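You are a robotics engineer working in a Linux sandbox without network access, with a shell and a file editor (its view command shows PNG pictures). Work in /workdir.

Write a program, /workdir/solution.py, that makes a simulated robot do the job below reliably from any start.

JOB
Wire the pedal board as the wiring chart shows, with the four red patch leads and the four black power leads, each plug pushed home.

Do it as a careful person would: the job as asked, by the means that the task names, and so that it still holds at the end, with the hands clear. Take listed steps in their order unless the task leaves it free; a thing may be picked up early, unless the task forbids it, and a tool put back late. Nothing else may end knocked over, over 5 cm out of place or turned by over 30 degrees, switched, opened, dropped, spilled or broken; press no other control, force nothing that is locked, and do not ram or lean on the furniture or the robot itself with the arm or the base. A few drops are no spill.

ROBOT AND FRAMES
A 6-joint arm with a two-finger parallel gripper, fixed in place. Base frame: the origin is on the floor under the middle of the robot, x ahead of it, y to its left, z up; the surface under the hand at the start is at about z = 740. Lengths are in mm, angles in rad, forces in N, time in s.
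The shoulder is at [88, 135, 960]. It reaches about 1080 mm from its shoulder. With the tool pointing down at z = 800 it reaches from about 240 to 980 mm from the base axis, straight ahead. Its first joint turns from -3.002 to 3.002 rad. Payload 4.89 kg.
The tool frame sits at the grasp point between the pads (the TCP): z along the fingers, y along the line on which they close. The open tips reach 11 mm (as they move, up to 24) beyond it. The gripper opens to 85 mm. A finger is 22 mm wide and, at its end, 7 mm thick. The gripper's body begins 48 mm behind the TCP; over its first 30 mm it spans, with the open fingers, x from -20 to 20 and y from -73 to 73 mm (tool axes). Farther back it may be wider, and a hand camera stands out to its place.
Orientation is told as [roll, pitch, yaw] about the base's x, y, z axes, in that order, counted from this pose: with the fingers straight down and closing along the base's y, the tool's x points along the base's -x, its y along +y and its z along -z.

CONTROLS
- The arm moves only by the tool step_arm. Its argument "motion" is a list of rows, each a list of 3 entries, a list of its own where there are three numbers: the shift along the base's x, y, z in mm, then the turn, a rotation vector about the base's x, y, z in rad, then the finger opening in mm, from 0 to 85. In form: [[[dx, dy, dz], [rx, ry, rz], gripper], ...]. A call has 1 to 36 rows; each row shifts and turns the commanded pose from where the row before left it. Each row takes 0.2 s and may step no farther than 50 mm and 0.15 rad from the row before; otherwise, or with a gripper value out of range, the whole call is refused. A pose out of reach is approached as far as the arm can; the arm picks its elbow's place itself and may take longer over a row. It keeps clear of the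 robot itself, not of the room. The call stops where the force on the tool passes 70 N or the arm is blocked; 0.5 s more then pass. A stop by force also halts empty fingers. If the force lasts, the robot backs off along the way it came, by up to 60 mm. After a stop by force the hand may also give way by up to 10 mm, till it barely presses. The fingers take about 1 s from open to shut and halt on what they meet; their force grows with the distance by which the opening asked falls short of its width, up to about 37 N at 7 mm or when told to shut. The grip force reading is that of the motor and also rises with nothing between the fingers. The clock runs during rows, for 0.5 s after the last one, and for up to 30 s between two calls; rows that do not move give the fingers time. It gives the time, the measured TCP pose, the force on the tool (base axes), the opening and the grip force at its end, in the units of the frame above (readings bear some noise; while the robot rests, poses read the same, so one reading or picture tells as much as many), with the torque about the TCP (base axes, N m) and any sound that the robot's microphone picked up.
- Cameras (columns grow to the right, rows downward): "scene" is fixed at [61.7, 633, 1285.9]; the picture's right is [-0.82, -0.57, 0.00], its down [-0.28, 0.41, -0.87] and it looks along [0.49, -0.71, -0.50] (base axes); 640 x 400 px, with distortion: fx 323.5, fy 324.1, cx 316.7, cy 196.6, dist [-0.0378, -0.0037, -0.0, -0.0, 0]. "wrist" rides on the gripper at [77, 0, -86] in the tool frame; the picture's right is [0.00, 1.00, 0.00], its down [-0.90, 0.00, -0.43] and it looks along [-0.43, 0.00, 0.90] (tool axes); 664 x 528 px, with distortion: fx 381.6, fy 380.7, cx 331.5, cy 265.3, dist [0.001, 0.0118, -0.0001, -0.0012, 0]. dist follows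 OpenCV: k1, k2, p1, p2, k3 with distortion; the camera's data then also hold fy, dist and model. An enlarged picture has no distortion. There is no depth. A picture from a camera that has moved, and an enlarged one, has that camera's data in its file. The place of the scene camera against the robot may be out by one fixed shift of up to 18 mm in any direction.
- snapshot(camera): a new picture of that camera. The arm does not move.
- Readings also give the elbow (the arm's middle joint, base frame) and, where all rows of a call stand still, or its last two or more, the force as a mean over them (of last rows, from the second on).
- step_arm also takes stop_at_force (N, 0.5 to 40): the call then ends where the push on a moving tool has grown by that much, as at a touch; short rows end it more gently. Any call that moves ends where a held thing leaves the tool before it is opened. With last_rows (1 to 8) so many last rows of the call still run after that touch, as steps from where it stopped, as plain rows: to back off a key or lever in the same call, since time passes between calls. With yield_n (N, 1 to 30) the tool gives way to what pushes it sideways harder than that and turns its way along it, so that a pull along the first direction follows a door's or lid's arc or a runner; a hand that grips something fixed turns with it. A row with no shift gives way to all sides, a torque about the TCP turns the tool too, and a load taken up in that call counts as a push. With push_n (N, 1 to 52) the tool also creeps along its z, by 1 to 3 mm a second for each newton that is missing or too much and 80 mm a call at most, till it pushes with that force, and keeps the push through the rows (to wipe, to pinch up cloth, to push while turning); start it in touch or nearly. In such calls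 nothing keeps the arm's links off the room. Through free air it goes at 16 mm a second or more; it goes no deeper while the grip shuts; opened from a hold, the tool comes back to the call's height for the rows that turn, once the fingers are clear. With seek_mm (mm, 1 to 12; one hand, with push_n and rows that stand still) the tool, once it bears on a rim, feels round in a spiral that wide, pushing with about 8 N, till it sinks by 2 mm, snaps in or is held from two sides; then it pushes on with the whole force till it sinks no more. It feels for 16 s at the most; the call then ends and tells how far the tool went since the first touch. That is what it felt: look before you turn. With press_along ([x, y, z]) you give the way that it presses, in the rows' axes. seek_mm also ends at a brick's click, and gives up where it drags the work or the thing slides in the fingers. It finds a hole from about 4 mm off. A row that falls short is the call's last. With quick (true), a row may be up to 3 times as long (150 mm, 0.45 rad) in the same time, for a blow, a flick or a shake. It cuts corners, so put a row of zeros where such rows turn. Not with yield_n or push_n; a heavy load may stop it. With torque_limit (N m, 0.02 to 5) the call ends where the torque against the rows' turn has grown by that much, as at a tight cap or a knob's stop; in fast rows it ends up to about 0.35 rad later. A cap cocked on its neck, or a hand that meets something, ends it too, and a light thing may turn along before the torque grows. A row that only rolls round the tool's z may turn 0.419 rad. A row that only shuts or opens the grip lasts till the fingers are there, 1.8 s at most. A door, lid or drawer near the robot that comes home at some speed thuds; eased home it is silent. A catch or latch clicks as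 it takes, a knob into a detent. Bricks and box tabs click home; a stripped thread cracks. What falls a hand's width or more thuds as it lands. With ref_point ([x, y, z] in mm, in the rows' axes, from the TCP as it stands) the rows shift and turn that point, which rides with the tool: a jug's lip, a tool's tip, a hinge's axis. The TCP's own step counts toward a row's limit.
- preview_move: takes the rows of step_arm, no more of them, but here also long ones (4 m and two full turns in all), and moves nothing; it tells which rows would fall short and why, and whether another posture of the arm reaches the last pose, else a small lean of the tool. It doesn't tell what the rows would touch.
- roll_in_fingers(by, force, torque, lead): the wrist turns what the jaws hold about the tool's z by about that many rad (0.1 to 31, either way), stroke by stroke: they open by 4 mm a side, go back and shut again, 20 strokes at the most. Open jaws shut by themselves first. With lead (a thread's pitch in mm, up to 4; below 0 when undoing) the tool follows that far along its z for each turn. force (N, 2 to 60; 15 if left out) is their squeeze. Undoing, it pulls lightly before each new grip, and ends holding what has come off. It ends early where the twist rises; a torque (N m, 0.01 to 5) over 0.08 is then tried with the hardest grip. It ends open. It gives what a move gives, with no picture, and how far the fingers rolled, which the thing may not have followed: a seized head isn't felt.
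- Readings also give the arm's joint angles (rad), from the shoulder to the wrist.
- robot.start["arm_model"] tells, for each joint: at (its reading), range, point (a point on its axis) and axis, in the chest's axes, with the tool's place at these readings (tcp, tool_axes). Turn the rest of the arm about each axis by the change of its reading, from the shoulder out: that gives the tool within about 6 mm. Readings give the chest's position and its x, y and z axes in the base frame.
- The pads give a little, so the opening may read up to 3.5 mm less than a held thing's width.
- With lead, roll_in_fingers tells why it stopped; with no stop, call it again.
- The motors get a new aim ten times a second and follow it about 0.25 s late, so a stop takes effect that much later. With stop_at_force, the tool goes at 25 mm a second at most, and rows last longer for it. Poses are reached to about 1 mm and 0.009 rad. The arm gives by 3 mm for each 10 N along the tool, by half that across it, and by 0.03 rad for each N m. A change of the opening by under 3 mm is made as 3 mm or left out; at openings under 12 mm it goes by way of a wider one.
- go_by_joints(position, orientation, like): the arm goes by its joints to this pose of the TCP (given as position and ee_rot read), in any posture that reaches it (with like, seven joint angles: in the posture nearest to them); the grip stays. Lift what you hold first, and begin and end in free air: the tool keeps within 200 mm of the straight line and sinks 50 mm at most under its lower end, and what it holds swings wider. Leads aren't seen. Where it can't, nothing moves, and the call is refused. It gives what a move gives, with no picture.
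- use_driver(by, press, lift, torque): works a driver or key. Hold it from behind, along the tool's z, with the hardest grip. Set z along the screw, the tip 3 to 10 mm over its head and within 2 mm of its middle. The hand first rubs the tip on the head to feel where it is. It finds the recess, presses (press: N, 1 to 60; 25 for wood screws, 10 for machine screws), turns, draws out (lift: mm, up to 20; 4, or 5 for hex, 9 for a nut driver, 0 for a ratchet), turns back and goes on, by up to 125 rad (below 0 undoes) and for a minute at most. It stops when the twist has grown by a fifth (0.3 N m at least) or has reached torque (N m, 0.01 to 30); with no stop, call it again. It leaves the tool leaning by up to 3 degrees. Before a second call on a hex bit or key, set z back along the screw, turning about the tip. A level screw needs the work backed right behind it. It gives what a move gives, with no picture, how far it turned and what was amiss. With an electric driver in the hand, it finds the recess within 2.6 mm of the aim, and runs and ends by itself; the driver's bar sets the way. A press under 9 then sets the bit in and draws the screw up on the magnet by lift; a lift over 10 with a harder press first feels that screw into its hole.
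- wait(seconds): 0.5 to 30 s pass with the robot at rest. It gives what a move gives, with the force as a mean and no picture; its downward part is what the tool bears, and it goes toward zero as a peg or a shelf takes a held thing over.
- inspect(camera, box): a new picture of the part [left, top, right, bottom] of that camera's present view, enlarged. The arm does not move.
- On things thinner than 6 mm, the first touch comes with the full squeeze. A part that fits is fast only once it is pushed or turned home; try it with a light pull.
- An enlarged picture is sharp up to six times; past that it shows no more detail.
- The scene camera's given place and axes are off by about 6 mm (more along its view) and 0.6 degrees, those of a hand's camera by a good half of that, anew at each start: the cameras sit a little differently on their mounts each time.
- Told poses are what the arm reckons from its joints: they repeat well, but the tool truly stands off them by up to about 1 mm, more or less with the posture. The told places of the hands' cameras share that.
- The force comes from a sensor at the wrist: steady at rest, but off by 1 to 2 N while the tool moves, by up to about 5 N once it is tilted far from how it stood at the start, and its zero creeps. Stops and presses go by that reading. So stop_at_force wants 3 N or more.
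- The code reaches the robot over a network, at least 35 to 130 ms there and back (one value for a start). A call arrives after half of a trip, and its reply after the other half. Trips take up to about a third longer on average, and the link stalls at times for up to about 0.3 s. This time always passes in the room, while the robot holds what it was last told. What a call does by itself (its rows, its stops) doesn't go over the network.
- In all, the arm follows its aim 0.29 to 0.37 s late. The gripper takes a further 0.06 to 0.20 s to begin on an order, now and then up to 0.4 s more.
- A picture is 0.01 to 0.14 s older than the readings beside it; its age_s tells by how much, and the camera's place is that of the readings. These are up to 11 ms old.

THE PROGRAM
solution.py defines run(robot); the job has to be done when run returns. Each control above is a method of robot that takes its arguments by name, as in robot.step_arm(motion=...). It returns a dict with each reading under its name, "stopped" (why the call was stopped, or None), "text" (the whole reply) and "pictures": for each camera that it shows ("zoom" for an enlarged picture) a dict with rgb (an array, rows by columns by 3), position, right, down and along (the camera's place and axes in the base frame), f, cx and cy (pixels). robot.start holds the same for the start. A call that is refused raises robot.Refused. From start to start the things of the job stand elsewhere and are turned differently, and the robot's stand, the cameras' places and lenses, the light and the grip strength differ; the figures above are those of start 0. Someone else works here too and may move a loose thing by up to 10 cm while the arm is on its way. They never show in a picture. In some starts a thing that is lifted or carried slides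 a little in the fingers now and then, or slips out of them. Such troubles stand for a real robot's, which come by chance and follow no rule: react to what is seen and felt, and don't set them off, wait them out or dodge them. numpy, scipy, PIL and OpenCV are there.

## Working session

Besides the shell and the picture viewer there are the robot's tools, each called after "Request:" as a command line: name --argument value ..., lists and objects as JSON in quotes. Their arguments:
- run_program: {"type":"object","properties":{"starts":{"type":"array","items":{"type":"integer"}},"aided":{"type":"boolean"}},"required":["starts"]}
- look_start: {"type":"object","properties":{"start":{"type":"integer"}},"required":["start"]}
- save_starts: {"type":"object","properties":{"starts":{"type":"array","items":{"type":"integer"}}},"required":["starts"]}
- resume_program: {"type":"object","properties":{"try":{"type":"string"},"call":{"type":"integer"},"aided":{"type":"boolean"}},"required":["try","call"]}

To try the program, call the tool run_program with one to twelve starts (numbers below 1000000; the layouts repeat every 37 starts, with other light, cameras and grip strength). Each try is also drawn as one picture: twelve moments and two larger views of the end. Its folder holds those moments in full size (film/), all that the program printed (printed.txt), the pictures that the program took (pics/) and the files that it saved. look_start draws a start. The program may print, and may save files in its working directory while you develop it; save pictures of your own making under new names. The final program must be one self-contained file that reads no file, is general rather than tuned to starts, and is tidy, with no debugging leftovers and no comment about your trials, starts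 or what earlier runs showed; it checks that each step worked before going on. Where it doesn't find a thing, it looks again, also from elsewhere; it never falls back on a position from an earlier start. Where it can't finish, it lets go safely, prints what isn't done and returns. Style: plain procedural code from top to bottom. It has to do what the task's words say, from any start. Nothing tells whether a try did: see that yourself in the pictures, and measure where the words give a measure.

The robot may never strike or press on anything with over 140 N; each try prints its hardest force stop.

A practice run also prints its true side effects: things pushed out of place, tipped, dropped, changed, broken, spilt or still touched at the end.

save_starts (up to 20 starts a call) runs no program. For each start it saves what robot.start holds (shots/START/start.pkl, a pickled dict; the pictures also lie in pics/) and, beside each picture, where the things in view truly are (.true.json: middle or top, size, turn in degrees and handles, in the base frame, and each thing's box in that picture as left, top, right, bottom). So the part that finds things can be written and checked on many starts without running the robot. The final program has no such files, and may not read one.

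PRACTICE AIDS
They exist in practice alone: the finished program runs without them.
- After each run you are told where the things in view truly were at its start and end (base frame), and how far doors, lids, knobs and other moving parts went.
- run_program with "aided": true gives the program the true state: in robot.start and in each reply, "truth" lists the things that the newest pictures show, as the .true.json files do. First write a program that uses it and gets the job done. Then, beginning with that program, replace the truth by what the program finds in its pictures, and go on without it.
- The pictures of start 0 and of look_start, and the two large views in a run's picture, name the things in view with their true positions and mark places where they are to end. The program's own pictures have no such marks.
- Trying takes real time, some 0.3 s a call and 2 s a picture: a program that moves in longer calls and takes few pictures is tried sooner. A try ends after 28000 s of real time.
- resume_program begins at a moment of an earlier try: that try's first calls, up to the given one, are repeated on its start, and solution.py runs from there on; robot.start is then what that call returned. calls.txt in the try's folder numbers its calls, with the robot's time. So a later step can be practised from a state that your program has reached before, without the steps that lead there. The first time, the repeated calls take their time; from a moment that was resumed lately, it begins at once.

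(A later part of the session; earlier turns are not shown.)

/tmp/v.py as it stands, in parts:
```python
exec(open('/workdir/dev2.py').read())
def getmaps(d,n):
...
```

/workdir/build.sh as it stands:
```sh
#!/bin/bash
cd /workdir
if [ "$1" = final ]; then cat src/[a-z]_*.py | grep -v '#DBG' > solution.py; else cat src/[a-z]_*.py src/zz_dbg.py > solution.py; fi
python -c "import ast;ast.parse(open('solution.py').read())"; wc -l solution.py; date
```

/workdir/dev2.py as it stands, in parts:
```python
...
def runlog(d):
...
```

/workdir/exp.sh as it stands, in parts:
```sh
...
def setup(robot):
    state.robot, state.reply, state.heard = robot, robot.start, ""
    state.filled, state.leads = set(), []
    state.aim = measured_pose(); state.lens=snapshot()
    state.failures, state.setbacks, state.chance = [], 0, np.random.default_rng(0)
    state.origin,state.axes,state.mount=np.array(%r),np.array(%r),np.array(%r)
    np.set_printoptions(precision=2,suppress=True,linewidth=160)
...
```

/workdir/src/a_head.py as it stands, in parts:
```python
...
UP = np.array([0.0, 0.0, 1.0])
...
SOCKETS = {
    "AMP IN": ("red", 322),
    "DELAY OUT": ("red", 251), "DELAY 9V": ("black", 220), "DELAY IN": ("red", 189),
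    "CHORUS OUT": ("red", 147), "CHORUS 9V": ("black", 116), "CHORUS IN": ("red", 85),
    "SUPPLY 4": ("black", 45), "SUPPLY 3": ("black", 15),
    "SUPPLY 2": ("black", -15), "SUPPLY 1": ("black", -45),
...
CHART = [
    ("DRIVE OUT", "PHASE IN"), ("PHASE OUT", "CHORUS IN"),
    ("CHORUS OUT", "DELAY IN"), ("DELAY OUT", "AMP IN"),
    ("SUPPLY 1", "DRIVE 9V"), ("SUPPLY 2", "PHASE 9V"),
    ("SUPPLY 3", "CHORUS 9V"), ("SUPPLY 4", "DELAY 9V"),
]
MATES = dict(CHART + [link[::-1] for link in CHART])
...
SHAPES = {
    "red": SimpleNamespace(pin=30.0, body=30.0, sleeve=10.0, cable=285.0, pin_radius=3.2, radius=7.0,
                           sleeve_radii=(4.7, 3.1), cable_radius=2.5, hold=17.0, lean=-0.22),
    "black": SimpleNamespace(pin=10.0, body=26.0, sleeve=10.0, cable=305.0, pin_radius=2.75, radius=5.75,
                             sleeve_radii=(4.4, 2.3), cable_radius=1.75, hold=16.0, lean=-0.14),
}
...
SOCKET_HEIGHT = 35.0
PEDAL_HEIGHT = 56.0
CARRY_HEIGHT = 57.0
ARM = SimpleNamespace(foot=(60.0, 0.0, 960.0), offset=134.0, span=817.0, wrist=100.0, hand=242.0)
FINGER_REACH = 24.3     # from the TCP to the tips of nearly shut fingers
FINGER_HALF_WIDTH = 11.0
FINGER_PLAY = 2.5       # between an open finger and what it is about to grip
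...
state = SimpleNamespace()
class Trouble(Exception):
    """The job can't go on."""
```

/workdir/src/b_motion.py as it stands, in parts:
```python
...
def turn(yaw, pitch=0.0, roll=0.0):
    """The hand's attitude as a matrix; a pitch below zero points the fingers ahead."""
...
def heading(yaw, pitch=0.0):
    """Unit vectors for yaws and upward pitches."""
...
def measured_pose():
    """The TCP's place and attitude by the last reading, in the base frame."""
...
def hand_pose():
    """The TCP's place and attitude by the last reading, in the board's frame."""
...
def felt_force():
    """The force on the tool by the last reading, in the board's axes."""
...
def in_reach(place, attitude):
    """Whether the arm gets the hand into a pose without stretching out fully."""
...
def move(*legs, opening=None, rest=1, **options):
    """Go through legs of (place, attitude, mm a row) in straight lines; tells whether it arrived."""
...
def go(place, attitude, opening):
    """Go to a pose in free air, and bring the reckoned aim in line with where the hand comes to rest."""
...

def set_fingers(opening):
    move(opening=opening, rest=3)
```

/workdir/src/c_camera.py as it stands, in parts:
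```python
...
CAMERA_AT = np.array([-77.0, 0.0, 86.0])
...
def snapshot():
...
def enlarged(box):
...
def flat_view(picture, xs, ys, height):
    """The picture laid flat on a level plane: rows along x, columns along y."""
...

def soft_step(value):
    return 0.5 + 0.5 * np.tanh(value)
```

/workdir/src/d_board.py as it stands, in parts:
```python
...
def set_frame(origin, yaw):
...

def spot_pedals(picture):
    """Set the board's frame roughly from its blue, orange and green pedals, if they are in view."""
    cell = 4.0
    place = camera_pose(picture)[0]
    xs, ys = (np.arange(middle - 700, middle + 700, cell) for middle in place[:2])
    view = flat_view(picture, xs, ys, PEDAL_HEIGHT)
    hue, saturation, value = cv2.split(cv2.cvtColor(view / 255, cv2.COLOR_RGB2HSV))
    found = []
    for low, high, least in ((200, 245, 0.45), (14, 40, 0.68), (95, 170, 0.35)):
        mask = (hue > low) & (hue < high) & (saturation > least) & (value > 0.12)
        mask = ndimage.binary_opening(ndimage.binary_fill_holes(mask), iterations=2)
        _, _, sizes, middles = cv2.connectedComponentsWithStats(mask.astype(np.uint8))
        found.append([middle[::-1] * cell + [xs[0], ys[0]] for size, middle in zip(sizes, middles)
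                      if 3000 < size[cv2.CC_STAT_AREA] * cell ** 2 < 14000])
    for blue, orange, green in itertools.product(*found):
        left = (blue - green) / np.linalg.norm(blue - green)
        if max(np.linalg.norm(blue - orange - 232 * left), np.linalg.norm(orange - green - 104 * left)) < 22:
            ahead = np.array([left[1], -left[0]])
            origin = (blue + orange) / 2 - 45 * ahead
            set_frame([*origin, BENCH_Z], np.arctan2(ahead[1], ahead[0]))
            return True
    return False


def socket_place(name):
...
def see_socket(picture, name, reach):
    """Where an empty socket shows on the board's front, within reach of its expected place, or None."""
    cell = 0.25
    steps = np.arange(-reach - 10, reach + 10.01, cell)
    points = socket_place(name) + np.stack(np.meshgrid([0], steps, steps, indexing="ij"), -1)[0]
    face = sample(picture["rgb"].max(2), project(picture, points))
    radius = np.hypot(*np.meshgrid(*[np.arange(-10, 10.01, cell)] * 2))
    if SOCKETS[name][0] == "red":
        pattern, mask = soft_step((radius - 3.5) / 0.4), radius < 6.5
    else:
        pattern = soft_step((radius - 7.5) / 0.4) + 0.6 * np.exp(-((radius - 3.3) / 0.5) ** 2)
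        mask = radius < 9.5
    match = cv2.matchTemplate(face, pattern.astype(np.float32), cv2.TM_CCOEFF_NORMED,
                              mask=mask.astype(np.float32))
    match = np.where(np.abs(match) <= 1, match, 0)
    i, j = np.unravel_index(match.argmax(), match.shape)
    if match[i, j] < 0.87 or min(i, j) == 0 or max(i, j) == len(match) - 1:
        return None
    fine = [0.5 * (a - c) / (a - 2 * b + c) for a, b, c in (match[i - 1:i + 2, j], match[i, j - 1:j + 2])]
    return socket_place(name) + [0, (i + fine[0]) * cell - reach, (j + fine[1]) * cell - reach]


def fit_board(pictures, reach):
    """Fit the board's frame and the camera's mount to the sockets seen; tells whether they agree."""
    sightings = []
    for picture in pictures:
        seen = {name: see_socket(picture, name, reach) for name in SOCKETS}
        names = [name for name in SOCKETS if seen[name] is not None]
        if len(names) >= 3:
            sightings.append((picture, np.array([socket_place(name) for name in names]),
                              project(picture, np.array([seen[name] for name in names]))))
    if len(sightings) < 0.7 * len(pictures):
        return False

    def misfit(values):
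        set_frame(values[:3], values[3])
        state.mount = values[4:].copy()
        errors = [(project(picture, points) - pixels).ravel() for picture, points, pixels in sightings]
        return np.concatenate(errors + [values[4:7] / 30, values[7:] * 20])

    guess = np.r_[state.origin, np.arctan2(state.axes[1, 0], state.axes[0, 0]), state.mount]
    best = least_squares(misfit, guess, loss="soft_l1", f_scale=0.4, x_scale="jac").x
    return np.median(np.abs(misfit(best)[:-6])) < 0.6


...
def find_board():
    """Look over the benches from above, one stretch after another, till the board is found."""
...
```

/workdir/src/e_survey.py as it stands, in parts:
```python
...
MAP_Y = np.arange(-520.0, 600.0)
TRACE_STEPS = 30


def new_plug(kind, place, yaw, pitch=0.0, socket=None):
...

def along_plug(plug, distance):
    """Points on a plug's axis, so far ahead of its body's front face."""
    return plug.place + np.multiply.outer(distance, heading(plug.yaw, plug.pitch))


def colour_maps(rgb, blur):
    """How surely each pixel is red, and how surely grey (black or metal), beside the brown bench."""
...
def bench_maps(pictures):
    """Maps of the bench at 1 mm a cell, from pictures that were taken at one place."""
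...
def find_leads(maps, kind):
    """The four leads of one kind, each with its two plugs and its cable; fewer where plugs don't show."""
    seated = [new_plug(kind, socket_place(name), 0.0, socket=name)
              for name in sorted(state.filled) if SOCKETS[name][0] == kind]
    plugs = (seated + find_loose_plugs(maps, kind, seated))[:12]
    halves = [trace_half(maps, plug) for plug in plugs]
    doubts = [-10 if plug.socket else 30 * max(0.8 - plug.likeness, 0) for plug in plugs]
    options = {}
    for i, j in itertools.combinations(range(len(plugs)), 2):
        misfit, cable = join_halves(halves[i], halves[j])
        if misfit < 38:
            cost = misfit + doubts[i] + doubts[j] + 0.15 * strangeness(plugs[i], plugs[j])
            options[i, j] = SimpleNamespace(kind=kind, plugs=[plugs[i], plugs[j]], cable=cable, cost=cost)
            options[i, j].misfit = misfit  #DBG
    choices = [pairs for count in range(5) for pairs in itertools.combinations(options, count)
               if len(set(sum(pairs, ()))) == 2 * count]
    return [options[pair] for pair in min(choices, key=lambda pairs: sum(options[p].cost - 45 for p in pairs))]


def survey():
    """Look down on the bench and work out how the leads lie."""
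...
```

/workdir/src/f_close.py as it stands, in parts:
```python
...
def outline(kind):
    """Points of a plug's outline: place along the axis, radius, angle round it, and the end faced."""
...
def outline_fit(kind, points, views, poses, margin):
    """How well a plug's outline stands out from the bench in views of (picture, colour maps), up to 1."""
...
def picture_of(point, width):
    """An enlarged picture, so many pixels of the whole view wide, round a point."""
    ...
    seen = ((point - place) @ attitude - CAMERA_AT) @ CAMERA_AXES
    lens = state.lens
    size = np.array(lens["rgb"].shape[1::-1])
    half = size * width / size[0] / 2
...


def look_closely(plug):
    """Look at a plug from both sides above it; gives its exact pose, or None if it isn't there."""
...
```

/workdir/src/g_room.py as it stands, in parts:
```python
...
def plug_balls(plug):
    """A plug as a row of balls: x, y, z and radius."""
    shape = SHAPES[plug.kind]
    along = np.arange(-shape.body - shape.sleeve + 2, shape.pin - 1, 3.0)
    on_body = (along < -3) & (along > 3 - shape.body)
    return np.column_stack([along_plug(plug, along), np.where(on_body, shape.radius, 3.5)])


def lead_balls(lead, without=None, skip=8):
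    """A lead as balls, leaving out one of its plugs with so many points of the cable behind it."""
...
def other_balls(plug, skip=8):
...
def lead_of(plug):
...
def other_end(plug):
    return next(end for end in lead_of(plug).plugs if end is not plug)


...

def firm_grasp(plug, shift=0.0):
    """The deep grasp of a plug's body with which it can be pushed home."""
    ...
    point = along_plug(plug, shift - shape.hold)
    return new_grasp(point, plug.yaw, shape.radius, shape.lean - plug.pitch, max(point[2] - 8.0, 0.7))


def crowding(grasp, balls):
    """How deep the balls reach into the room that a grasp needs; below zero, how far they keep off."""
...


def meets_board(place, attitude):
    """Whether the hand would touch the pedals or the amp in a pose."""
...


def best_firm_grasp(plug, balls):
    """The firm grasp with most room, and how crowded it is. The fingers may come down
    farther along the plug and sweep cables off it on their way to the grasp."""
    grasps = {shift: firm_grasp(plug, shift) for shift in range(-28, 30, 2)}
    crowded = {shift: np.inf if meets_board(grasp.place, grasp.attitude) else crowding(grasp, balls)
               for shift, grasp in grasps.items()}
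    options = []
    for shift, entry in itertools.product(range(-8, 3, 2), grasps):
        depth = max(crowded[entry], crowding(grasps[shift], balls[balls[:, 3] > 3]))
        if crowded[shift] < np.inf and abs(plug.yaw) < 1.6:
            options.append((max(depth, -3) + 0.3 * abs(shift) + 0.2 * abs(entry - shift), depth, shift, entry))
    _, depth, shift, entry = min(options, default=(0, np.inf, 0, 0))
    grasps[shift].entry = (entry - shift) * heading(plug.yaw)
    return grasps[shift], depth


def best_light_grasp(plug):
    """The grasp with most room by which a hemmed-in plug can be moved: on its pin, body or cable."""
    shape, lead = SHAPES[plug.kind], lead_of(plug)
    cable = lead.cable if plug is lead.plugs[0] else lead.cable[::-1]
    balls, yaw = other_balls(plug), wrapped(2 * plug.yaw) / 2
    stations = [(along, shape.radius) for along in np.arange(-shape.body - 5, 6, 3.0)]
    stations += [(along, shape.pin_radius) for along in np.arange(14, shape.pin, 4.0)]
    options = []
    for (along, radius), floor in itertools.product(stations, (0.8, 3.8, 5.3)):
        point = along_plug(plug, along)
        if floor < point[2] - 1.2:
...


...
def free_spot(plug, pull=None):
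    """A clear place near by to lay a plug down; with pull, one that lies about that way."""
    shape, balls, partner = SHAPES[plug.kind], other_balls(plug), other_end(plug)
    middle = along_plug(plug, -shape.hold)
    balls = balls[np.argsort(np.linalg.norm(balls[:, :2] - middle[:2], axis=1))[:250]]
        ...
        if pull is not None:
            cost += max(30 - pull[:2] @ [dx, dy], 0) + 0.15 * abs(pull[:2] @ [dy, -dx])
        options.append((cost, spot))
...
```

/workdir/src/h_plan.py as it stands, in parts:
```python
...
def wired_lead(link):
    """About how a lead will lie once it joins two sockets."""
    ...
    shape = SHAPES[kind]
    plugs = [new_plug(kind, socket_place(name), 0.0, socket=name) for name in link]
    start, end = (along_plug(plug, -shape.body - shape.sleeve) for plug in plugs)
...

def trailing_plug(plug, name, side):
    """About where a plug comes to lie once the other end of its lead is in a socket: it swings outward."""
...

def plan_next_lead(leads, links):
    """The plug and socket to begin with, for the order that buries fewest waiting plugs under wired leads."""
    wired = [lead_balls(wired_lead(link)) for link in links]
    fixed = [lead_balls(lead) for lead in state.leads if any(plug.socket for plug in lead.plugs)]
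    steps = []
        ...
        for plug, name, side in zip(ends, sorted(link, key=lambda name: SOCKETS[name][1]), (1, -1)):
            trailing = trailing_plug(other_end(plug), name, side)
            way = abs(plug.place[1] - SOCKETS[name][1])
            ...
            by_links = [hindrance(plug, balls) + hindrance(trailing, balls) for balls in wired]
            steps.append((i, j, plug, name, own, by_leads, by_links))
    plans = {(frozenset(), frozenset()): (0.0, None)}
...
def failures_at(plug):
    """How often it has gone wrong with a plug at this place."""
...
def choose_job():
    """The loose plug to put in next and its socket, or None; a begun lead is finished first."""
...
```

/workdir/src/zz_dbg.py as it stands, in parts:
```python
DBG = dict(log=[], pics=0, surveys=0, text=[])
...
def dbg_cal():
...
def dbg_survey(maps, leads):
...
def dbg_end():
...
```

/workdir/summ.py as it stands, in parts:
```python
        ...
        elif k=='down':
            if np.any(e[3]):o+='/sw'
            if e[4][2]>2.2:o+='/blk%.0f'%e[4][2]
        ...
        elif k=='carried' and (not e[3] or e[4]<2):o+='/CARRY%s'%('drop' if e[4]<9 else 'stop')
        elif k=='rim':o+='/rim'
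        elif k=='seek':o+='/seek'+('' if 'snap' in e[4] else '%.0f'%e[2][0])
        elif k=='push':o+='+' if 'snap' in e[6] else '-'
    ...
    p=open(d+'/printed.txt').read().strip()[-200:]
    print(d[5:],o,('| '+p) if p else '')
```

View /tmp/m.png

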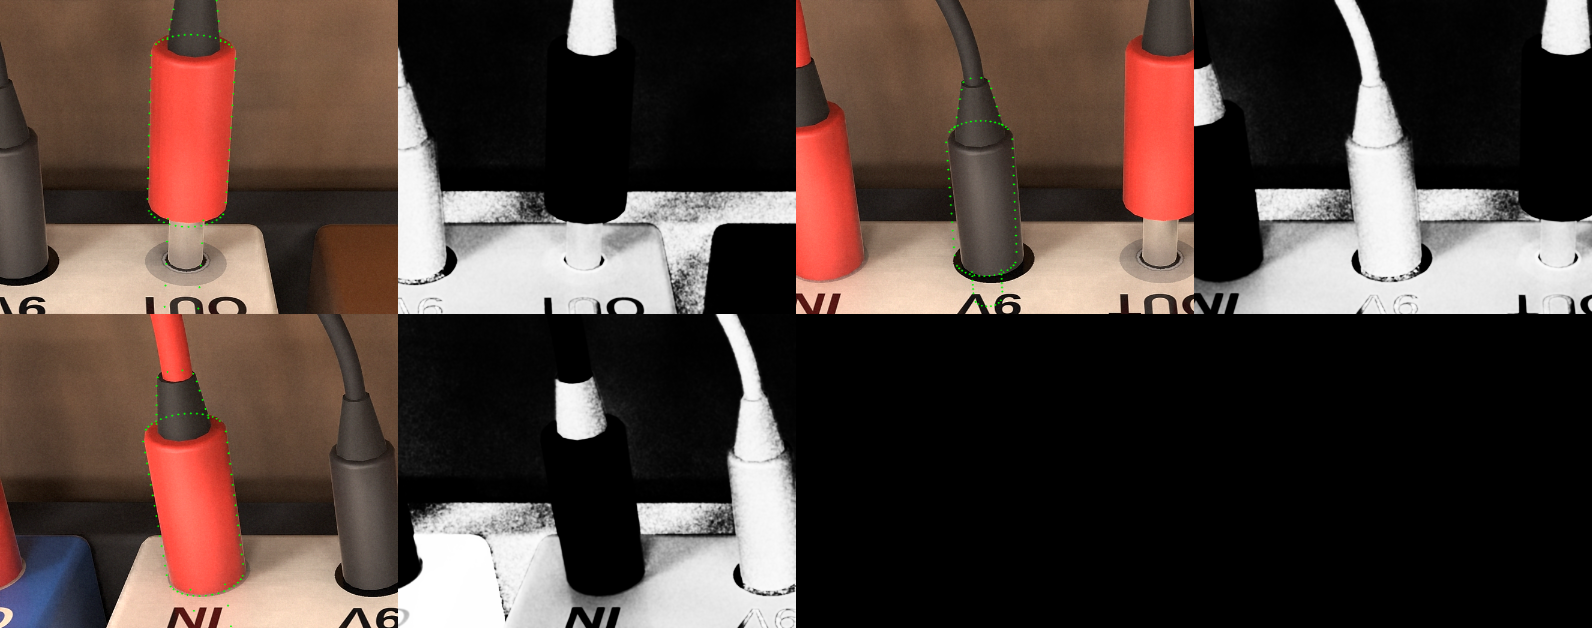

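```bash
cd /workdir && cp -r src /tmp/src_015 && python - <<'E'
def edit(f,*pairs):
    s=open('src/'+f).read()
    for a,b in pairs:
        assert a in s,(f,a)
        s=s.replace(a,b)
    open('src/'+f,'w').write(s)
def between(f,a,b,new):
    s=open('src/'+f).read();i=s.index(a);j=s.index(b,i) if b else len(s)
    open('src/'+f,'w').write(s[:i]+new+s[j:])
open('ed.py','w').write('''def edit(f,*pairs):
    s=open('/workdir/src/'+f).read()
    for a,b in pairs:
        assert a in s,(f,a)
        s=s.replace(a,b)
    open('/workdir/src/'+f,'w').write(s)
def between(f,a,b,new):
    s=open('/workdir/src/'+f).read();i=s.index(a);j=s.index(b,i) if b else len(s)
    open('/workdir/src/'+f,'w').write(s[:i]+new+s[j:])
''')
edit('b_motion.py',('''def set_fingers(opening):''','''def feel_along(*poses):
    """Go slowly through poses of (place, attitude), unless something resists twice; tells whether it arrived."""
    return all(any(move((*pose, 5), rest=0, stop_at_force=4.5) for _ in range(2)) for pose in poses)


def set_fingers(opening):'''))
edit('c_camera.py',('''def soft_step(value):''','''def best_match(image, pattern, mask=None):
    """How well a pattern matches an image at best, and by how many cells that is off the image's middle."""
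    match = cv2.matchTemplate(image, np.float32(pattern), cv2.TM_CCOEFF_NORMED, mask=mask)
    match = np.where(np.abs(match) <= 1.001, match, 0)
    i, j = np.unravel_index(match.argmax(), match.shape)
    if min(i, j) == 0 or max(i, j) == len(match) - 1:
        return 0.0, np.zeros(2)
    fine = [0.5 * (a - c) / (a - 2 * b + c) for a, b, c in (match[i - 1:i + 2, j], match[i, j - 1:j + 2])]
    return match[i, j], np.add((i, j), fine) - len(match) // 2


def soft_step(value):'''))
between('d_board.py','    match = cv2.matchTemplate(face','def fit_board','''    likeness, shift = best_match(face, pattern, np.float32(mask))
    return socket_place(name) + np.r_[0, shift * cell] if likeness > 0.87 else None


''')
open('src/d_board.py','a').write('''def follow_board(picture):
    """Keep the frame on the board, by how the outer pedals' tops showed at first; tells whether it has moved."""
    margin = 120
    tops = [flat_view(picture, np.arange(2.0 - margin, 95 + margin), np.arange(y - 42.0 - margin, y + 42 + margin),
                      PEDAL_HEIGHT) for y in (-220, 220)]
    state.pedal_tops = state.pedal_tops or [top[margin:-margin, margin:-margin] for top in tops]
    likeness, (right, left) = zip(*map(best_match, tops, state.pedal_tops))
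    dbg("board", likeness, right, left)  #DBG
    if min(likeness) < 0.5 or abs(right[1] - left[1]) > 15 or np.abs([right, left]).max() < 1.0:
        return False
    set_frame(state.origin + state.axes[:, :2] @ (right + left) / 2, board_yaw() + (right[0] - left[0]) / 440)
    dbg("NOTE", "BOARDMOVED")  #DBG
    return True


''')
edit('d_board.py',('''def spot_pedals(''','''def board_yaw():
    return np.arctan2(state.axes[1, 0], state.axes[0, 0])


def spot_pedals('''),('np.r_[state.origin, np.arctan2(state.axes[1, 0], state.axes[0, 0]), state.mount]','np.r_[state.origin, board_yaw(), state.mount]'))
edit('e_survey.py',('''def along_plug(''','''def seated_plug(name, gap=0.0):
    return new_plug(SOCKETS[name][0], socket_place(name) - [gap, 0, 0], 0.0, socket=name)


def along_plug('''),('''    seated = [new_plug(kind, socket_place(name), 0.0, socket=name)
              for name in sorted(state.filled) if SOCKETS[name][0] == kind]
''','''    seated = [seated_plug(name) for name in sorted(state.filled) if SOCKETS[name][0] == kind]
'''))
between('e_survey.py','def survey():',None,'''def go_to_lookout(eye=LOOKOUTS[0]):
    """Bring the camera to a place high over the bench, facing the leads."""
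    attitude = turn(0, 0, np.arctan2(40 - eye[1], eye[2])) @ turn(0, 0.2 + np.arctan2(eye[0] + 170, eye[2]))
    go(eye - attitude @ CAMERA_AT, attitude, 14)


def survey():
    """Look down on the bench and work out how the leads lie; look from elsewhere if one is missing."""
    best = []
    for eye in LOOKOUTS:
        for _ in range(4):
            go_to_lookout(eye)
            if eye is not LOOKOUTS[0] or not follow_board(snapshot()):
                break
        maps = bench_maps([enlarged([0, 5, 400, 321]), enlarged([264, 5, 664, 321])])
        leads = find_leads(maps, "red") + find_leads(maps, "black")
        dbg_survey(maps, leads)  #DBG
        best = max(best, leads, key=len)
        if len(best) == len(CHART):
            break
    state.leads = best
    state.wired |= {frozenset(plug.socket for plug in lead.plugs) for lead in best} & set(map(frozenset, CHART))


''')
edit('e_survey.py',('TRACE_STEPS = 30\n','TRACE_STEPS = 30\nLOOKOUTS = [(-170, 40, 510), (-190, 180, 510), (-290, -70, 480)]\n'))
edit('f_close.py',('''    lens = state.lens
    size = np.array(lens["rgb"].shape[1::-1])''','''    lens = state.lens
    size = np.array(lens["rgb"].shape[1::-1])'''))
open('src/f_close.py','a').write('''def see_seat(name):
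    """How far the plug in a socket is from home, seen from where the hand is; None if the socket is empty."""
    kind, along = SOCKETS[name]
    shape, points = SHAPES[kind], outline(kind)
    picture = picture_of(socket_place(name) - [24, 0, 0], 175)
    if see_socket(picture, name, 4) is not None:
        dbg("seat", name, None)  #DBG
        return None
    poses = np.array(list(itertools.product(np.arange(-shape.pin, 3, 0.25), along + np.linspace(-1.8, 1.8, 13),
                                            [SOCKET_HEIGHT], [0], [0])))
    fits = outline_fit(kind, points[:, points[0] < 10 - shape.body], [(picture, colour_maps(picture["rgb"], 1.3))],
                       poses, 0.5)
    dbg("seat", name, poses[fits.argmax(), :2] - [0, along], fits.max())  #DBG
    return -poses[fits.argmax(), 0] if fits.max() > 0.25 else None


''')

# ---- room
edit('g_room.py',('''    along = np.arange(-shape.body - shape.sleeve + 2, shape.pin - 1, 3.0)
''','''    stiff = shape.sleeve + (4 if plug.socket else -2)    # right behind a seated plug, its cable can't give way
    along = np.arange(-shape.body - stiff, shape.pin - 1, 3.0)
'''),('''def firm_grasp(plug, shift=0.0):''','''def firm_grasp(plug, shift=0.0, lean=0.0):'''),
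('shape.lean - plug.pitch, max(','shape.lean + lean - plug.pitch, max('))
between('g_room.py','def crowding(','def meets_board','''def crowding(grasp, balls, offset=(0, 0, 0)):
    """How deep the balls reach into the room that a grasp needs; below zero, how far they keep off."""
    ahead, aside, _ = np.abs((balls[:, :3] - grasp.point - offset) @ grasp.attitude).T
    top, floor = balls[:, 2] + balls[:, 3], grasp.floor + offset[2]
    thickness = np.where(balls[:, 3] > 3, np.interp(top - floor, [10, 18], [7, 13]), 7)
    depth = balls[:, 3] + np.minimum(FINGER_HALF_WIDTH - ahead, grasp.radius + FINGER_PLAY + thickness - aside)
    lies_across = (aside < grasp.radius) & (top > grasp.point[2] + offset[2] - grasp.radius + 1.5)
    return depth[lies_across | (top > floor)].max(initial=-30.0)


''')
between('g_room.py','def best_firm_grasp(','def best_light_grasp','''def best_firm_grasp(plug, balls):
    """The firm grasp with most room, and how crowded it is. The fingers may come down farther along
    the plug, or beside and just above it, and sweep cables off it on their way to the grasp."""
    top = plug.place[2] + SHAPES[plug.kind].radius + 2
    hard = balls[:, 3] > 3
    options = []
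    for shift, lean in itertools.product(range(-10, 3, 2), (0.0, -0.25)):
        grasp = firm_grasp(plug, shift, lean)
        if meets_board(grasp.place, grasp.attitude) or abs(plug.yaw) > 1.6:
            continue
        lengthwise = [(ahead, 0, 0) for ahead in range(-28 - shift, 30 - shift, 2)]
        sideways = list(itertools.product((0, -8, -16), range(-33, 34, 6), [top - grasp.floor]))
        for entries, unswept in ((lengthwise, hard), (sideways, hard | (balls[:, 2] < top + 4))):
            stays = crowding(grasp, balls[unswept])
            for entry in np.array(entries) @ turn(plug.yaw).T:
                depth = max(stays, crowding(grasp, balls, entry), crowding(grasp, balls[hard], entry * [0.5, 0.5, 1]))
                cost = max(depth, -3) + 5 * (depth > 1) + 0.3 * abs(shift) - 8 * lean + 0.2 * np.linalg.norm(entry)
                if not meets_board(grasp.place + entry, grasp.attitude):
                    options.append((cost + state.chance.uniform(0, state.setbacks), depth, grasp, entry))
    if not options:
        return None, np.inf
    _, depth, grasp, grasp.entry = min(options, key=lambda option: option[0])
    return grasp, depth


''')

# ---- plan
edit('h_plan.py',('[new_plug(kind, socket_place(name), 0.0, socket=name) for name in link]','[seated_plug(name) for name in link]'))
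between('h_plan.py','def trailing_plug(','def plan_next_lead','''def trailing_plugs(plug, name, side):
    """Where a plug may come to lie once the other end of its lead is in a socket: it swings ahead and outward."""
    x, y, z = plug.place
    gap = (y - SOCKETS[name][1]) * side
    gap = min(gap - 0.45 * (x + 20) * np.clip((150 - gap) / 110, 0.15, 1), 230)
    lag = 0.3 if plug.kind == "black" else 0.0
    return [new_plug(plug.kind, [(x + 27) * np.clip((way - 75) / 60, lag, 0.9) - 27, SOCKETS[name][1] + way * side, z],
                     side * np.clip((way - 35) / 110, -0.5, 1.15)) for way in (gap - 18, gap, gap + 18)]


def hindrance(grasp, balls):
    """How much trouble things would give in a grasp: more if they hang over it, and most if they can't give way."""
    high = balls[balls[:, 2] > 24]
    return (np.interp(crowding(grasp, balls), [-9, 1, 12], [0, 2, 3])
            + np.interp(crowding(grasp, high), [-9, 2], [0, 4])
            + np.interp(crowding(grasp, high[high[:, 3] > 3]), [-12, 2], [0, 10]))


''')
between('h_plan.py','            trailing = trailing_plug(','            steps.append(','''            trailing = trailing_plugs(other_end(plug), name, side)
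            grasps, shares = [firm_grasp(end) for end in [plug] + trailing], [1, 0.3, 0.4, 0.3]
            by_fixed, by_leads, by_links = ([np.dot([hindrance(grasp, balls) for grasp in grasps], shares)
                                             for balls in group] for group in (fixed, loose, wired))
            by_leads[i] = hindrance(grasps[0], lead_balls(lead, plug))
            gap = (trailing[1].place[1] - SOCKETS[name][1]) * side
            own = (((plug.place[1] - SOCKETS[name][1]) / 110) ** 2 + 5 * grasps[0].tilt + 3 * failures_at(plug)
                   + np.interp(gap, [25, 65, 170, 230], [14, 0, 0, 2]) + sum(by_fixed)
                   + max(abs(other_end(plug).place[1] - SOCKETS[name][1]) - 200, 0) / 15)
''')
edit('h_plan.py',('''    fixed = [lead''','''    loose = [lead_balls(lead) for lead in leads]
    fixed = [lead'''))
E
cat > src/i_hand.py <<'E'
# ---------------------------------------------------------------- handling a plug

def let_go(radius):
    """Open the fingers a little and draw them up out of the leads, working free of any loop that catches."""
    set_fingers(min(max(2 * radius, state.reply["width"]) + 2 * FINGER_PLAY, 85))
    place, attitude = hand_pose()
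    clear = place + max(110 - place[2], 0) * attitude[:, 2]
    feel_along((clear, attitude))
    for attempt in range(10):
        x, y, z = hand_pose()[0]
        if feel_along(([min(x, -60), max(y, 0.8 * y), max(z, 200)], attitude)):
            return
        dbg("NOTE", "CAUGHT"); dbg("caught", hand_pose()[0], felt_force())  #DBG
        place = hand_pose()[0] + (15 + 4 * attempt) * heading(2.4 * attempt) - 20 * UP
        feel_along(([min(place[0], -45), place[1], max(place[2], z - 20, 90)], attitude))
    raise Trouble("the hand is caught in a lead")


def come_down(grasp):
    """Bring the open fingers astride a lead, by way of the grasp's entry; tells whether they got there."""
    attitude, entry = grasp.attitude, grasp.place + grasp.entry
    slack = max(0.5 * (grasp.point[2] - grasp.floor), 1.2)
    move((entry + (95 - entry[2]) * attitude[:, 2], attitude, 45), rest=0,
         opening=max(2 * (grasp.radius + FINGER_PLAY), 13))
    stopped = not move((entry + 8 * attitude[:, 2], attitude, 5), (entry, attitude, 2), stop_at_force=4)
    short = hand_pose()[0][2] - entry[2]
    dbg("down", grasp.tilt, grasp.entry, hand_pose()[0] - entry, felt_force(), state.reply["stopped"] is not None)  #DBG
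    if short > slack or not grasp.entry.any():
        return short <= slack
    lift = (short + 0.5) * stopped * UP
    if not feel_along((entry + lift, attitude), (grasp.place + grasp.entry * UP + lift, attitude)):
        return False
    if grasp.entry[2]:
        move((grasp.place, attitude, 2), stop_at_force=5)
        dbg("down2", hand_pose()[0] - grasp.place, felt_force(), state.reply["stopped"] is not None)  #DBG
    return hand_pose()[0][2] - grasp.place[2] <= slack + 0.5


def grip(grasp):
    """Shut the fingers on a lead; tells whether they hold just what was meant."""
    if come_down(grasp):
        set_fingers(0)
        dbg("grip", state.reply["width"], state.reply["grip_force"], felt_force())  #DBG
        if abs(state.reply["width"] - 2 * grasp.radius) < 1.3:
            return True
    let_go(grasp.radius)
    return False


def in_hand(plug):
    """A gripped plug's place and axes in the hand's frame; the fingers have centred it."""
    place, attitude = hand_pose()
    axis = heading(plug.yaw, plug.pitch) @ attitude
    return ((plug.place - place) @ attitude * [1, 0, 1],
            turn(0 if axis[0] > 0 else np.pi, -np.arcsin(axis[2])))


def hand_for(held, place, yaw=0.0):
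    """The hand's place and attitude that put a held plug level at a place; far out it rolls toward the arm."""
    for roll in np.arange(0, -0.5, -0.03):
        attitude = turn(yaw, 0, roll) @ held[1].T
        if in_reach(place - attitude @ held[0] + [5, 0, 0], attitude):
            break
    return place - attitude @ held[0], attitude


def carry(plug, grasp, held, place, yaw=0.0):
    """Draw a gripped plug out from under what lies over it and bring it to a place; tells whether it got there."""
    shape, balls = SHAPES[plug.kind], other_balls(plug)
    start, attitude = hand_pose()
    axes = turn(plug.yaw)
    entry = (grasp.point + grasp.entry - plug.place) @ axes
    ahead, aside, _ = ((balls[:, :3] - plug.place) @ axes).T
    over = (np.abs(aside - entry[1]) < shape.radius + balls[:, 3]) & (ahead > entry[0]) & (ahead < shape.pin + 8)
    back = max((shape.pin + 5 + balls[:, 3] - ahead)[over].max(initial=0),
               (plug.place + axes @ [shape.pin, entry[1], 0])[0] + 9)
    clear = start + axes @ [-back, entry[1], 1]
    end, facing = hand_for(held, place, yaw)
    width = state.reply["width"]
    arrived = feel_along((clear, attitude), ([*clear[:2], max(end[2], clear[2])], attitude), (end, facing))
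    dbg("carried", back, arrived, state.reply["width"], felt_force(), state.reply["stopped"])  #DBG
    return arrived and state.reply["width"] > width - 1.5


def lay_down(plug, held, spot=None):
    """Set a held plug down on a spot of the bench, by default a clear one near by, and let it go."""
    here, attitude = hand_pose()
    if state.reply["width"] > 2:
        axis = attitude @ held[1][:, 0]
        plug.place, plug.yaw, plug.pitch = here + attitude @ held[0], np.arctan2(axis[1], axis[0]), 0.0
        spot = spot or free_spot(plug)
        place, attitude = hand_for(held, spot.place, spot.yaw)
        if not feel_along(([*place[:2], max(here[2], place[2])], attitude)):
            here, attitude = hand_pose()
            place[:2] = here[:2]
        feel_along((place + 0.7 * UP, attitude))
    let_go(SHAPES[plug.kind].radius)


def move_aside(plug):
    """Take a hemmed-in plug wherever it can be got at, and lay it down in the clear."""
    shape, grasp = SHAPES[plug.kind], best_light_grasp(plug)
    by_cable = grasp.radius == shape.cable_radius
    pull = grasp.point - along_plug(plug, -shape.hold)
    spot = free_spot(plug, pull / np.linalg.norm(pull) if by_cable else None)
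    dbg("aside", plug, grasp.point, grasp.radius, grasp.floor, spot)  #DBG
    if not grip(grasp):
        return
    if by_cable:
        place, attitude = hand_pose()
        feel_along((place + [*(spot.place - plug.place)[:2], 4], attitude))
        let_go(grasp.radius)
        return
    balls, held = other_balls(plug), in_hand(plug)
    way = np.linspace(plug_balls(plug), plug_balls(spot), 12).reshape(-1, 1, 4)
    near = np.linalg.norm(way[..., :2] - balls[:, :2], axis=2).min(0) < 22
    height = min(balls[near, 2:].sum(1).max(initial=0) + shape.radius + 3, CARRY_HEIGHT)
    arrived = carry(plug, grasp, held, np.r_[spot.place[:2], height], spot.yaw)
    lay_down(plug, held, spot if arrived else None)


def enter_socket(held, name):
    """Bring the pin of a held plug into a socket; gives the hand's pose for the plug at home, or None."""
    pin = SHAPES[SOCKETS[name][0]].pin
    home, attitude = hand_for(held, socket_place(name) + PUSH_DIP * UP)
    state.heard = ""
    feel_along((home - [pin + 4, 0, 0], attitude))
    dbg("before", hand_pose()[0] - home, felt_force(), state.reply["stopped"] is not None)  #DBG
    move((home - [pin - 5, 0, 0], attitude, 1.5), stop_at_force=5)
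    if hand_pose()[0][0] < home[0] - pin + 3.5:
        dbg("rim", hand_pose()[0] - home, felt_force())  #DBG
        move(rest=3, push_n=16, seek_mm=5, press_along=state.axes[:, 0].tolist())
        state.aim = measured_pose()
        dbg("seek", hand_pose()[0] - home, felt_force(), state.heard, state.reply["stopped"])  #DBG
        if hand_pose()[0][0] < home[0] - pin + 4 and "snap" not in state.heard:
            feel_along((home - [pin + 8, 0, 0], attitude), (home - [pin + 8, 0, SOCKET_HEIGHT - CARRY_HEIGHT], attitude))
            return None
        home[1:] = hand_pose()[0][1:]
    return home, attitude


def push_home(name, home, attitude):
    """Push a held plug on into its socket and let go; if it binds, back off and push a little higher or lower."""
    for force, lift in ((20, 0), (22, 1), (24, -1), (27, 2), (32, 0)):
        if "snap" in state.heard:
            break
        start = max(hand_pose()[0][0] - home[0] - 5, 4 - SHAPES[SOCKETS[name][0]].pin)
        move((home + [start, 0, lift], attitude, 3), (home + [force / 3, 0, lift], attitude, 3),
             rest=2, stop_at_force=force)
        dbg("push", name, hand_pose()[0] - home, felt_force(), state.reply["torque"], state.heard, state.reply["stopped"] is not None)  #DBG
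    move((hand_pose()[0] + [6.5, 0, 0], attitude, 2), rest=2)    # the arm's give turns this into about 20 N
    dbg("pressed", hand_pose()[0] - home, felt_force(), state.heard)  #DBG
    move((*hand_pose(), 5))
    state.filled.add(name)
    let_go(SHAPES[SOCKETS[name][0]].radius)


def plug_in(plug, name):
    """Put a loose plug into a socket, or failing that make it easier to get at."""
    found = look_closely(plug)
    if found is None:
        return
    plug.place, plug.yaw, plug.pitch = found.place, found.yaw, found.pitch
    grasp, crowded = best_firm_grasp(plug, other_balls(plug))
    dbg("crowded", crowded)  #DBG
    if crowded > min(1.5 + state.setbacks, 5) or failures_at(plug) % 2:
        move_aside(plug)
    elif grip(grasp):
        held = in_hand(plug)
        before = np.array([-SHAPES[plug.kind].pin - 6, SOCKETS[name][1], CARRY_HEIGHT])
        home = carry(plug, grasp, held, before) and enter_socket(held, name)
        if not home:
            lay_down(plug, held)
            return
        push_home(name, *home)
        if "snap" not in state.heard:
            check_seats([name])


def mark_empty(name):
    state.filled.discard(name)
    state.wired.discard(frozenset((name, MATES[name])))


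def unplug(name):
    """Pull the plug out of a socket and lay it down."""
    plug = next((plug for lead in state.leads for plug in lead.plugs if plug.socket == name), seated_plug(name))
    dbg("NOTE", "UNPLUG " + name)  #DBG
    if grip(firm_grasp(plug)):
        held, (place, attitude) = in_hand(plug), hand_pose()
        place[0] -= SHAPES[plug.kind].pin + 8
        if not move((place, attitude, 3), stop_at_force=25):
            let_go(SHAPES[plug.kind].radius)
            return
        mark_empty(name)
        plug.socket = None
        feel_along((place + (CARRY_HEIGHT - SOCKET_HEIGHT) * UP, attitude))
        lay_down(plug, held)


def check_seats(names):
    """Look closely at sockets, and push on plugs that stand out; gives the sockets that were seen to be in order."""
    gaps = {}
    for name in sorted(names, key=lambda name: SOCKETS[name][1]):
        along = SOCKETS[name][1]
        if not gaps or along > hand_pose()[0][1] + 36:
            go([-55, min(along + 32, 300), 140], turn(0, -0.15), 85)
        gaps[name] = see_seat(name)
    for name, gap in gaps.items():
        if gap is None:
            mark_empty(name)
            continue
        state.filled.add(name)
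        if gap > HOME_GAP: dbg("NOTE", "GAP %s %.1f" % (name, gap))  #DBG
        if gap > HOME_GAP and grip(firm_grasp(seated_plug(name, gap))):
            place, attitude = hand_pose()
            state.heard = "snap" * (gap < 1)
            push_home(name, place + [gap, 0, PUSH_DIP], attitude)
    return {name for name, gap in gaps.items() if gap is not None and gap <= HOME_GAP}


E
cat > src/z_run.py <<'E'
# ---------------------------------------------------------------- the job

def doubtful_sockets():
    """Filled sockets whose lead has never been seen to run to the right place, and might not."""
    doubtful = []
    for kind in SHAPES:
        links = [link for link in CHART if SOCKETS[link[0]][0] == kind and frozenset(link) not in state.wired]
        if len(links) > 1 or not state.filled.issuperset(sum(links, ())):
            doubtful += [name for link in links for name in link if name in state.filled]
    return doubtful


def wire_board():
    """Put in one plug after another, till all are seen to be home or nothing helps any more."""
    for _ in range(60):
        survey()
        job, filled = choose_job(), set(state.filled)
        if job:
            place = job[0].place
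            dbg("JOB", *job)  #DBG
            plug_in(*job)
            state.failures += [place] * (job[1] not in state.filled)
        else:
            state.home = check_seats(MATES)
            doubtful = doubtful_sockets()
            if len(state.home) == len(MATES) and not doubtful:
                return
            if doubtful and state.filled == filled:
                unplug(state.chance.choice(doubtful))
        state.setbacks = 0 if state.filled > filled else state.setbacks + 1
        if state.setbacks > 9:
            break
    raise Trouble("no way was found to go on")


def run(robot):
    state.robot, state.reply, state.lens = robot, robot.start, robot.start["pictures"]["wrist"]
    state.aim, state.opening, state.heard = measured_pose(), 85.0, ""
    state.filled, state.home, state.wired = set(), set(), set()
    state.leads, state.pedal_tops, state.failures, state.setbacks = [], [], [], 0
    state.chance = np.random.default_rng(0)
    try:
        find_board()
        dbg_cal()  #DBG
        wire_board()
        print("All eight leads are wired as the chart shows, each plug home.")
    except (Trouble, robot.Refused) as trouble:
        left = [" - ".join(link) for link in CHART if frozenset(link) not in state.wired]
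        print(f"Stopped: {trouble}. Not wired: {', '.join(left) or 'none'}.")
    dbg_end()  #DBG
    go_to_lookout()


E
python - <<'E'
import sys;sys.path.insert(0,'/workdir')
from ed import *
edit('a_head.py',('CARRY_HEIGHT = 57.0\n','CARRY_HEIGHT = 57.0\nPUSH_DIP = 1.2          # how far a pin dips as the hand gives under a push\nHOME_GAP = 0.3          # the most by which a plug that is home may seem to stand out\n'))
edit('g_room.py',('''    shape, balls, partner = SHAPES[plug.kind], other_balls(plug), other_end(plug)
''','''    shape, balls, partner = SHAPES[plug.kind], other_balls(plug), other_end(plug) or plug
'''),('''    return next(end for end in lead_of(plug).plugs if end is not plug)
''','''    return next((other for lead in state.leads for end, other in (lead.plugs, lead.plugs[::-1]) if end is plug), None)
'''),('''cost += max(30 - pull[:2] @ [dx, dy], 0) + 0.15''','''cost += max(abs(pull[:2] @ [dx, dy] - 45) - 15, 0) + 0.15'''))
s=open('/workdir/summ.py').read().replace("if np.any(e[3]):o+='/sw'","if np.any(e[3]):o+='/SIDE' if e[3][2] else '/sw'").replace("elif k=='rim':o+='/rim'\n        ","").replace("o+='/seek'","o+='/s'").replace("print(d[5:],o,('| '+p) if p else '')","print(d[5:],o,'OK' if p.startswith('All eight') else '| '+p)")
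open('/workdir/summ.py','w').write(s)
s=open('/workdir/exp.sh').read().replace("state.filled, state.leads = set(), []","state.filled, state.leads, state.wired, state.pedal_tops = set(), [], set(), []")
open('/workdir/exp.sh','w').write(s)
E
cat > /tmp/v4.py <<'E'
exec(open('/tmp/v.py').read().split("if __name__")[0])
def dbg(*a):pass
state.failures=[];state.setbacks=0;state.chance=np.random.default_rng(0)
for d in sorted(glob.glob('runs/015*')):
    log,zs=runlog(d);o=''
    for eye in LOOKOUTS:
        attitude = turn(0, 0, np.arctan2(40 - eye[1], eye[2])) @ turn(0, 0.2 + np.arctan2(eye[0] + 170, eye[2]))
        o+=str(int(in_reach(eye - attitude @ CAMERA_AT, attitude)))
    o+=str(int(in_reach(np.array([-55,-188,140]),turn(0,-.15))))
    state.leads=[e for e in log if e[1]=='SURVEY'][0][5].leads;state.filled=set();t=time.time()
    while len(state.filled)<16:
        p,n=choose_job();l=lead_of(p);q=other_end(p);side=np.sign(SOCKETS[MATES[n]][1]-SOCKETS[n][1])
        o+=' %s(%.0f>%.0f,%.0f)'%(n[:2]+n.split()[1][0],p.place[1],*trailing_plugs(q,n,side)[1].place[:2])
        state.leads=[x for x in state.leads if x is not l]+[wired_lead((n,MATES[n]))];state.filled|={n,MATES[n]}
    print(d[-6:],o,'%.1fs'%(time.time()-t))
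for d,n in (('runs/015_start5',5),('runs/015_start5',14),('runs/015_start5',22),('runs/015_start2',15),('runs/015_start9',1),('runs/015_start4',8),('runs/015_start9',11),('runs/015_start3',9)):
    log,zs=runlog(d);i=[k for k,e in enumerate(log) if e[1]=='SURVEY' and e[2]==n][0]
    state.leads=log[i][5].leads;f=[e for e in log[i:] if e[1]=='close'][0][3]
    p=min((p for l in state.leads for p in l.plugs),key=lambda p:np.linalg.norm(p.place-f.place));p.place,p.yaw,p.pitch=f.place,f.yaw,f.pitch
    t=time.time();g,c=best_firm_grasp(p,other_balls(p))
    print(d[-6:],n,p.kind,p.place,'%.2f'%p.yaw,'crowded %.1f'%c,g and ((g.point-p.place)@heading(p.yaw),g.entry@turn(p.yaw),g.attitude[2,0].round(2)),'%.1fs'%(time.time()-t))
E
python /tmp/v4.py
```

```text
start1 1111 DR9(-94>-43,-51) SU3(77>-35,123) CHI(40>-45,-15) SU2(-125>-116,-172) CHO(168>-49,240) PHI(-230>-77,-277) SU4(247>-41,275) DEO(335>-102,382) 1.6s
start2 1111 SU3(79>-46,128) CHO(156>-41,233) SU2(-80>-29,-124) PHO(-7>-72,41) PHI(-202>-45,-253) SU4(243>-96,275) DEO(342>-76,384) SU1(-127>-94,-178) 1.5s
start3 1111 SU2(-102>-60,-147) SU1(-113>-115,-171) PHI(-225>-130,-279) CH9(114>-40,51) PHO(-14>-103,42) CHO(145>-44,233) SU4(244>-69,275) DEO(339>-65,384) 1.6s
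start4 1111 SU3(98>-52,143) SU1(-110>-28,-153) PHO(-17>-77,37) CHO(138>-66,242) SU2(-86>-156,-150) PHI(-250>-109,-294) SU4(210>-87,257) DEO(325>-51,372) 1.8s
start5 1111 SU2(-65>-31,-111) PHO(10>-67,55) SU3(89>-50,135) CHO(165>-30,225) PHI(-207>-47,-257) SU4(247>-76,275) DEO(336>-97,384) SU1(-112>-107,-171) 1.7s
start7 1111 SU3(79>-64,131) CHO(162>-31,227) SU1(-82>-28,-127) PHO(-14>-85,39) SU2(-113>-105,-161) PHI(-218>-96,-273) SU4(246>-53,275) DEO(324>-111,381) 1.7s
start8 1111 DR9(-69>-46,-26) SU2(-134>-44,-178) SU3(93>-44,138) PHO(11>-93,58) CHO(168>-28,224) PHI(-240>-76,-282) SU4(285>-33,275) DEO(339>-122,390) 1.8s
start9 1110 SU1(-98>-42,-149) SU2(-15>-51,-95) PHO(30>-71,75) SU3(112>-51,156) CHO(191>-48,239) PHI(-204>-79,-263) SU4(279>-36,275) DEO(367>-82,413) 1.7s
start5 5 red [-24.72 120.4    6.  ] -0.33 crowded -2.9 (np.float64(-24.994258444822087), array([-8. ,  9. , 14.3]), np.float64(0.2)) 0.1s
start5 14 red [ -22.98 -187.42    5.9 ] -0.47 crowded -3.9 (np.float64(-24.992594338463114), array([-18.,   0.,   0.]), np.float64(0.43)) 0.1s
start5 22 red [-24.66 104.28   6.02] -0.42 crowded -3.3 (np.float64(-24.99101026556793), array([-16.  ,  21.  ,  14.32]), np.float64(0.43)) 0.1s
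start2 15 red [ -22.58 -187.12    6.15] -0.53 crowded -2.3 (np.float64(-24.94599229886277), array([-14.,   0.,   0.]), np.float64(0.39)) 0.1s
start9 1 black [-44.3  -90.47   6.47] -0.16 crowded 9.0 (np.float64(-15.999990458631872), array([0., 0., 0.]), np.float64(0.14)) 0.1s
start4 8 black [-169.18 -110.86    6.67] -0.30 crowded 3.0 (np.float64(-17.997225554406995), array([0., 0., 0.]), np.float64(0.12)) 0.1s
start9 11 red [-102.14  189.85    6.49] -0.08 crowded 3.2 (np.float64(-16.997846683067582), array([0., 0., 0.]), np.float64(0.2)) 0.1s
start3 9 black [-143.88  -55.12    6.25] 1.10 crowded 4.6 (np.float64(-15.95215698238765), array([0., 0., 0.]), np.float64(0.06)) 0.1s
```

```bash
cd /workdir && python - <<'E'
from ed import *
edit('i_hand.py',('min(along + 32, 300)','np.clip(along + 32, -165, 300)'))
E
./build.sh && python -m pyflakes solution.py 2>/dev/null | head
```

```text
1239 solution.py
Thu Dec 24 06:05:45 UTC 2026
```

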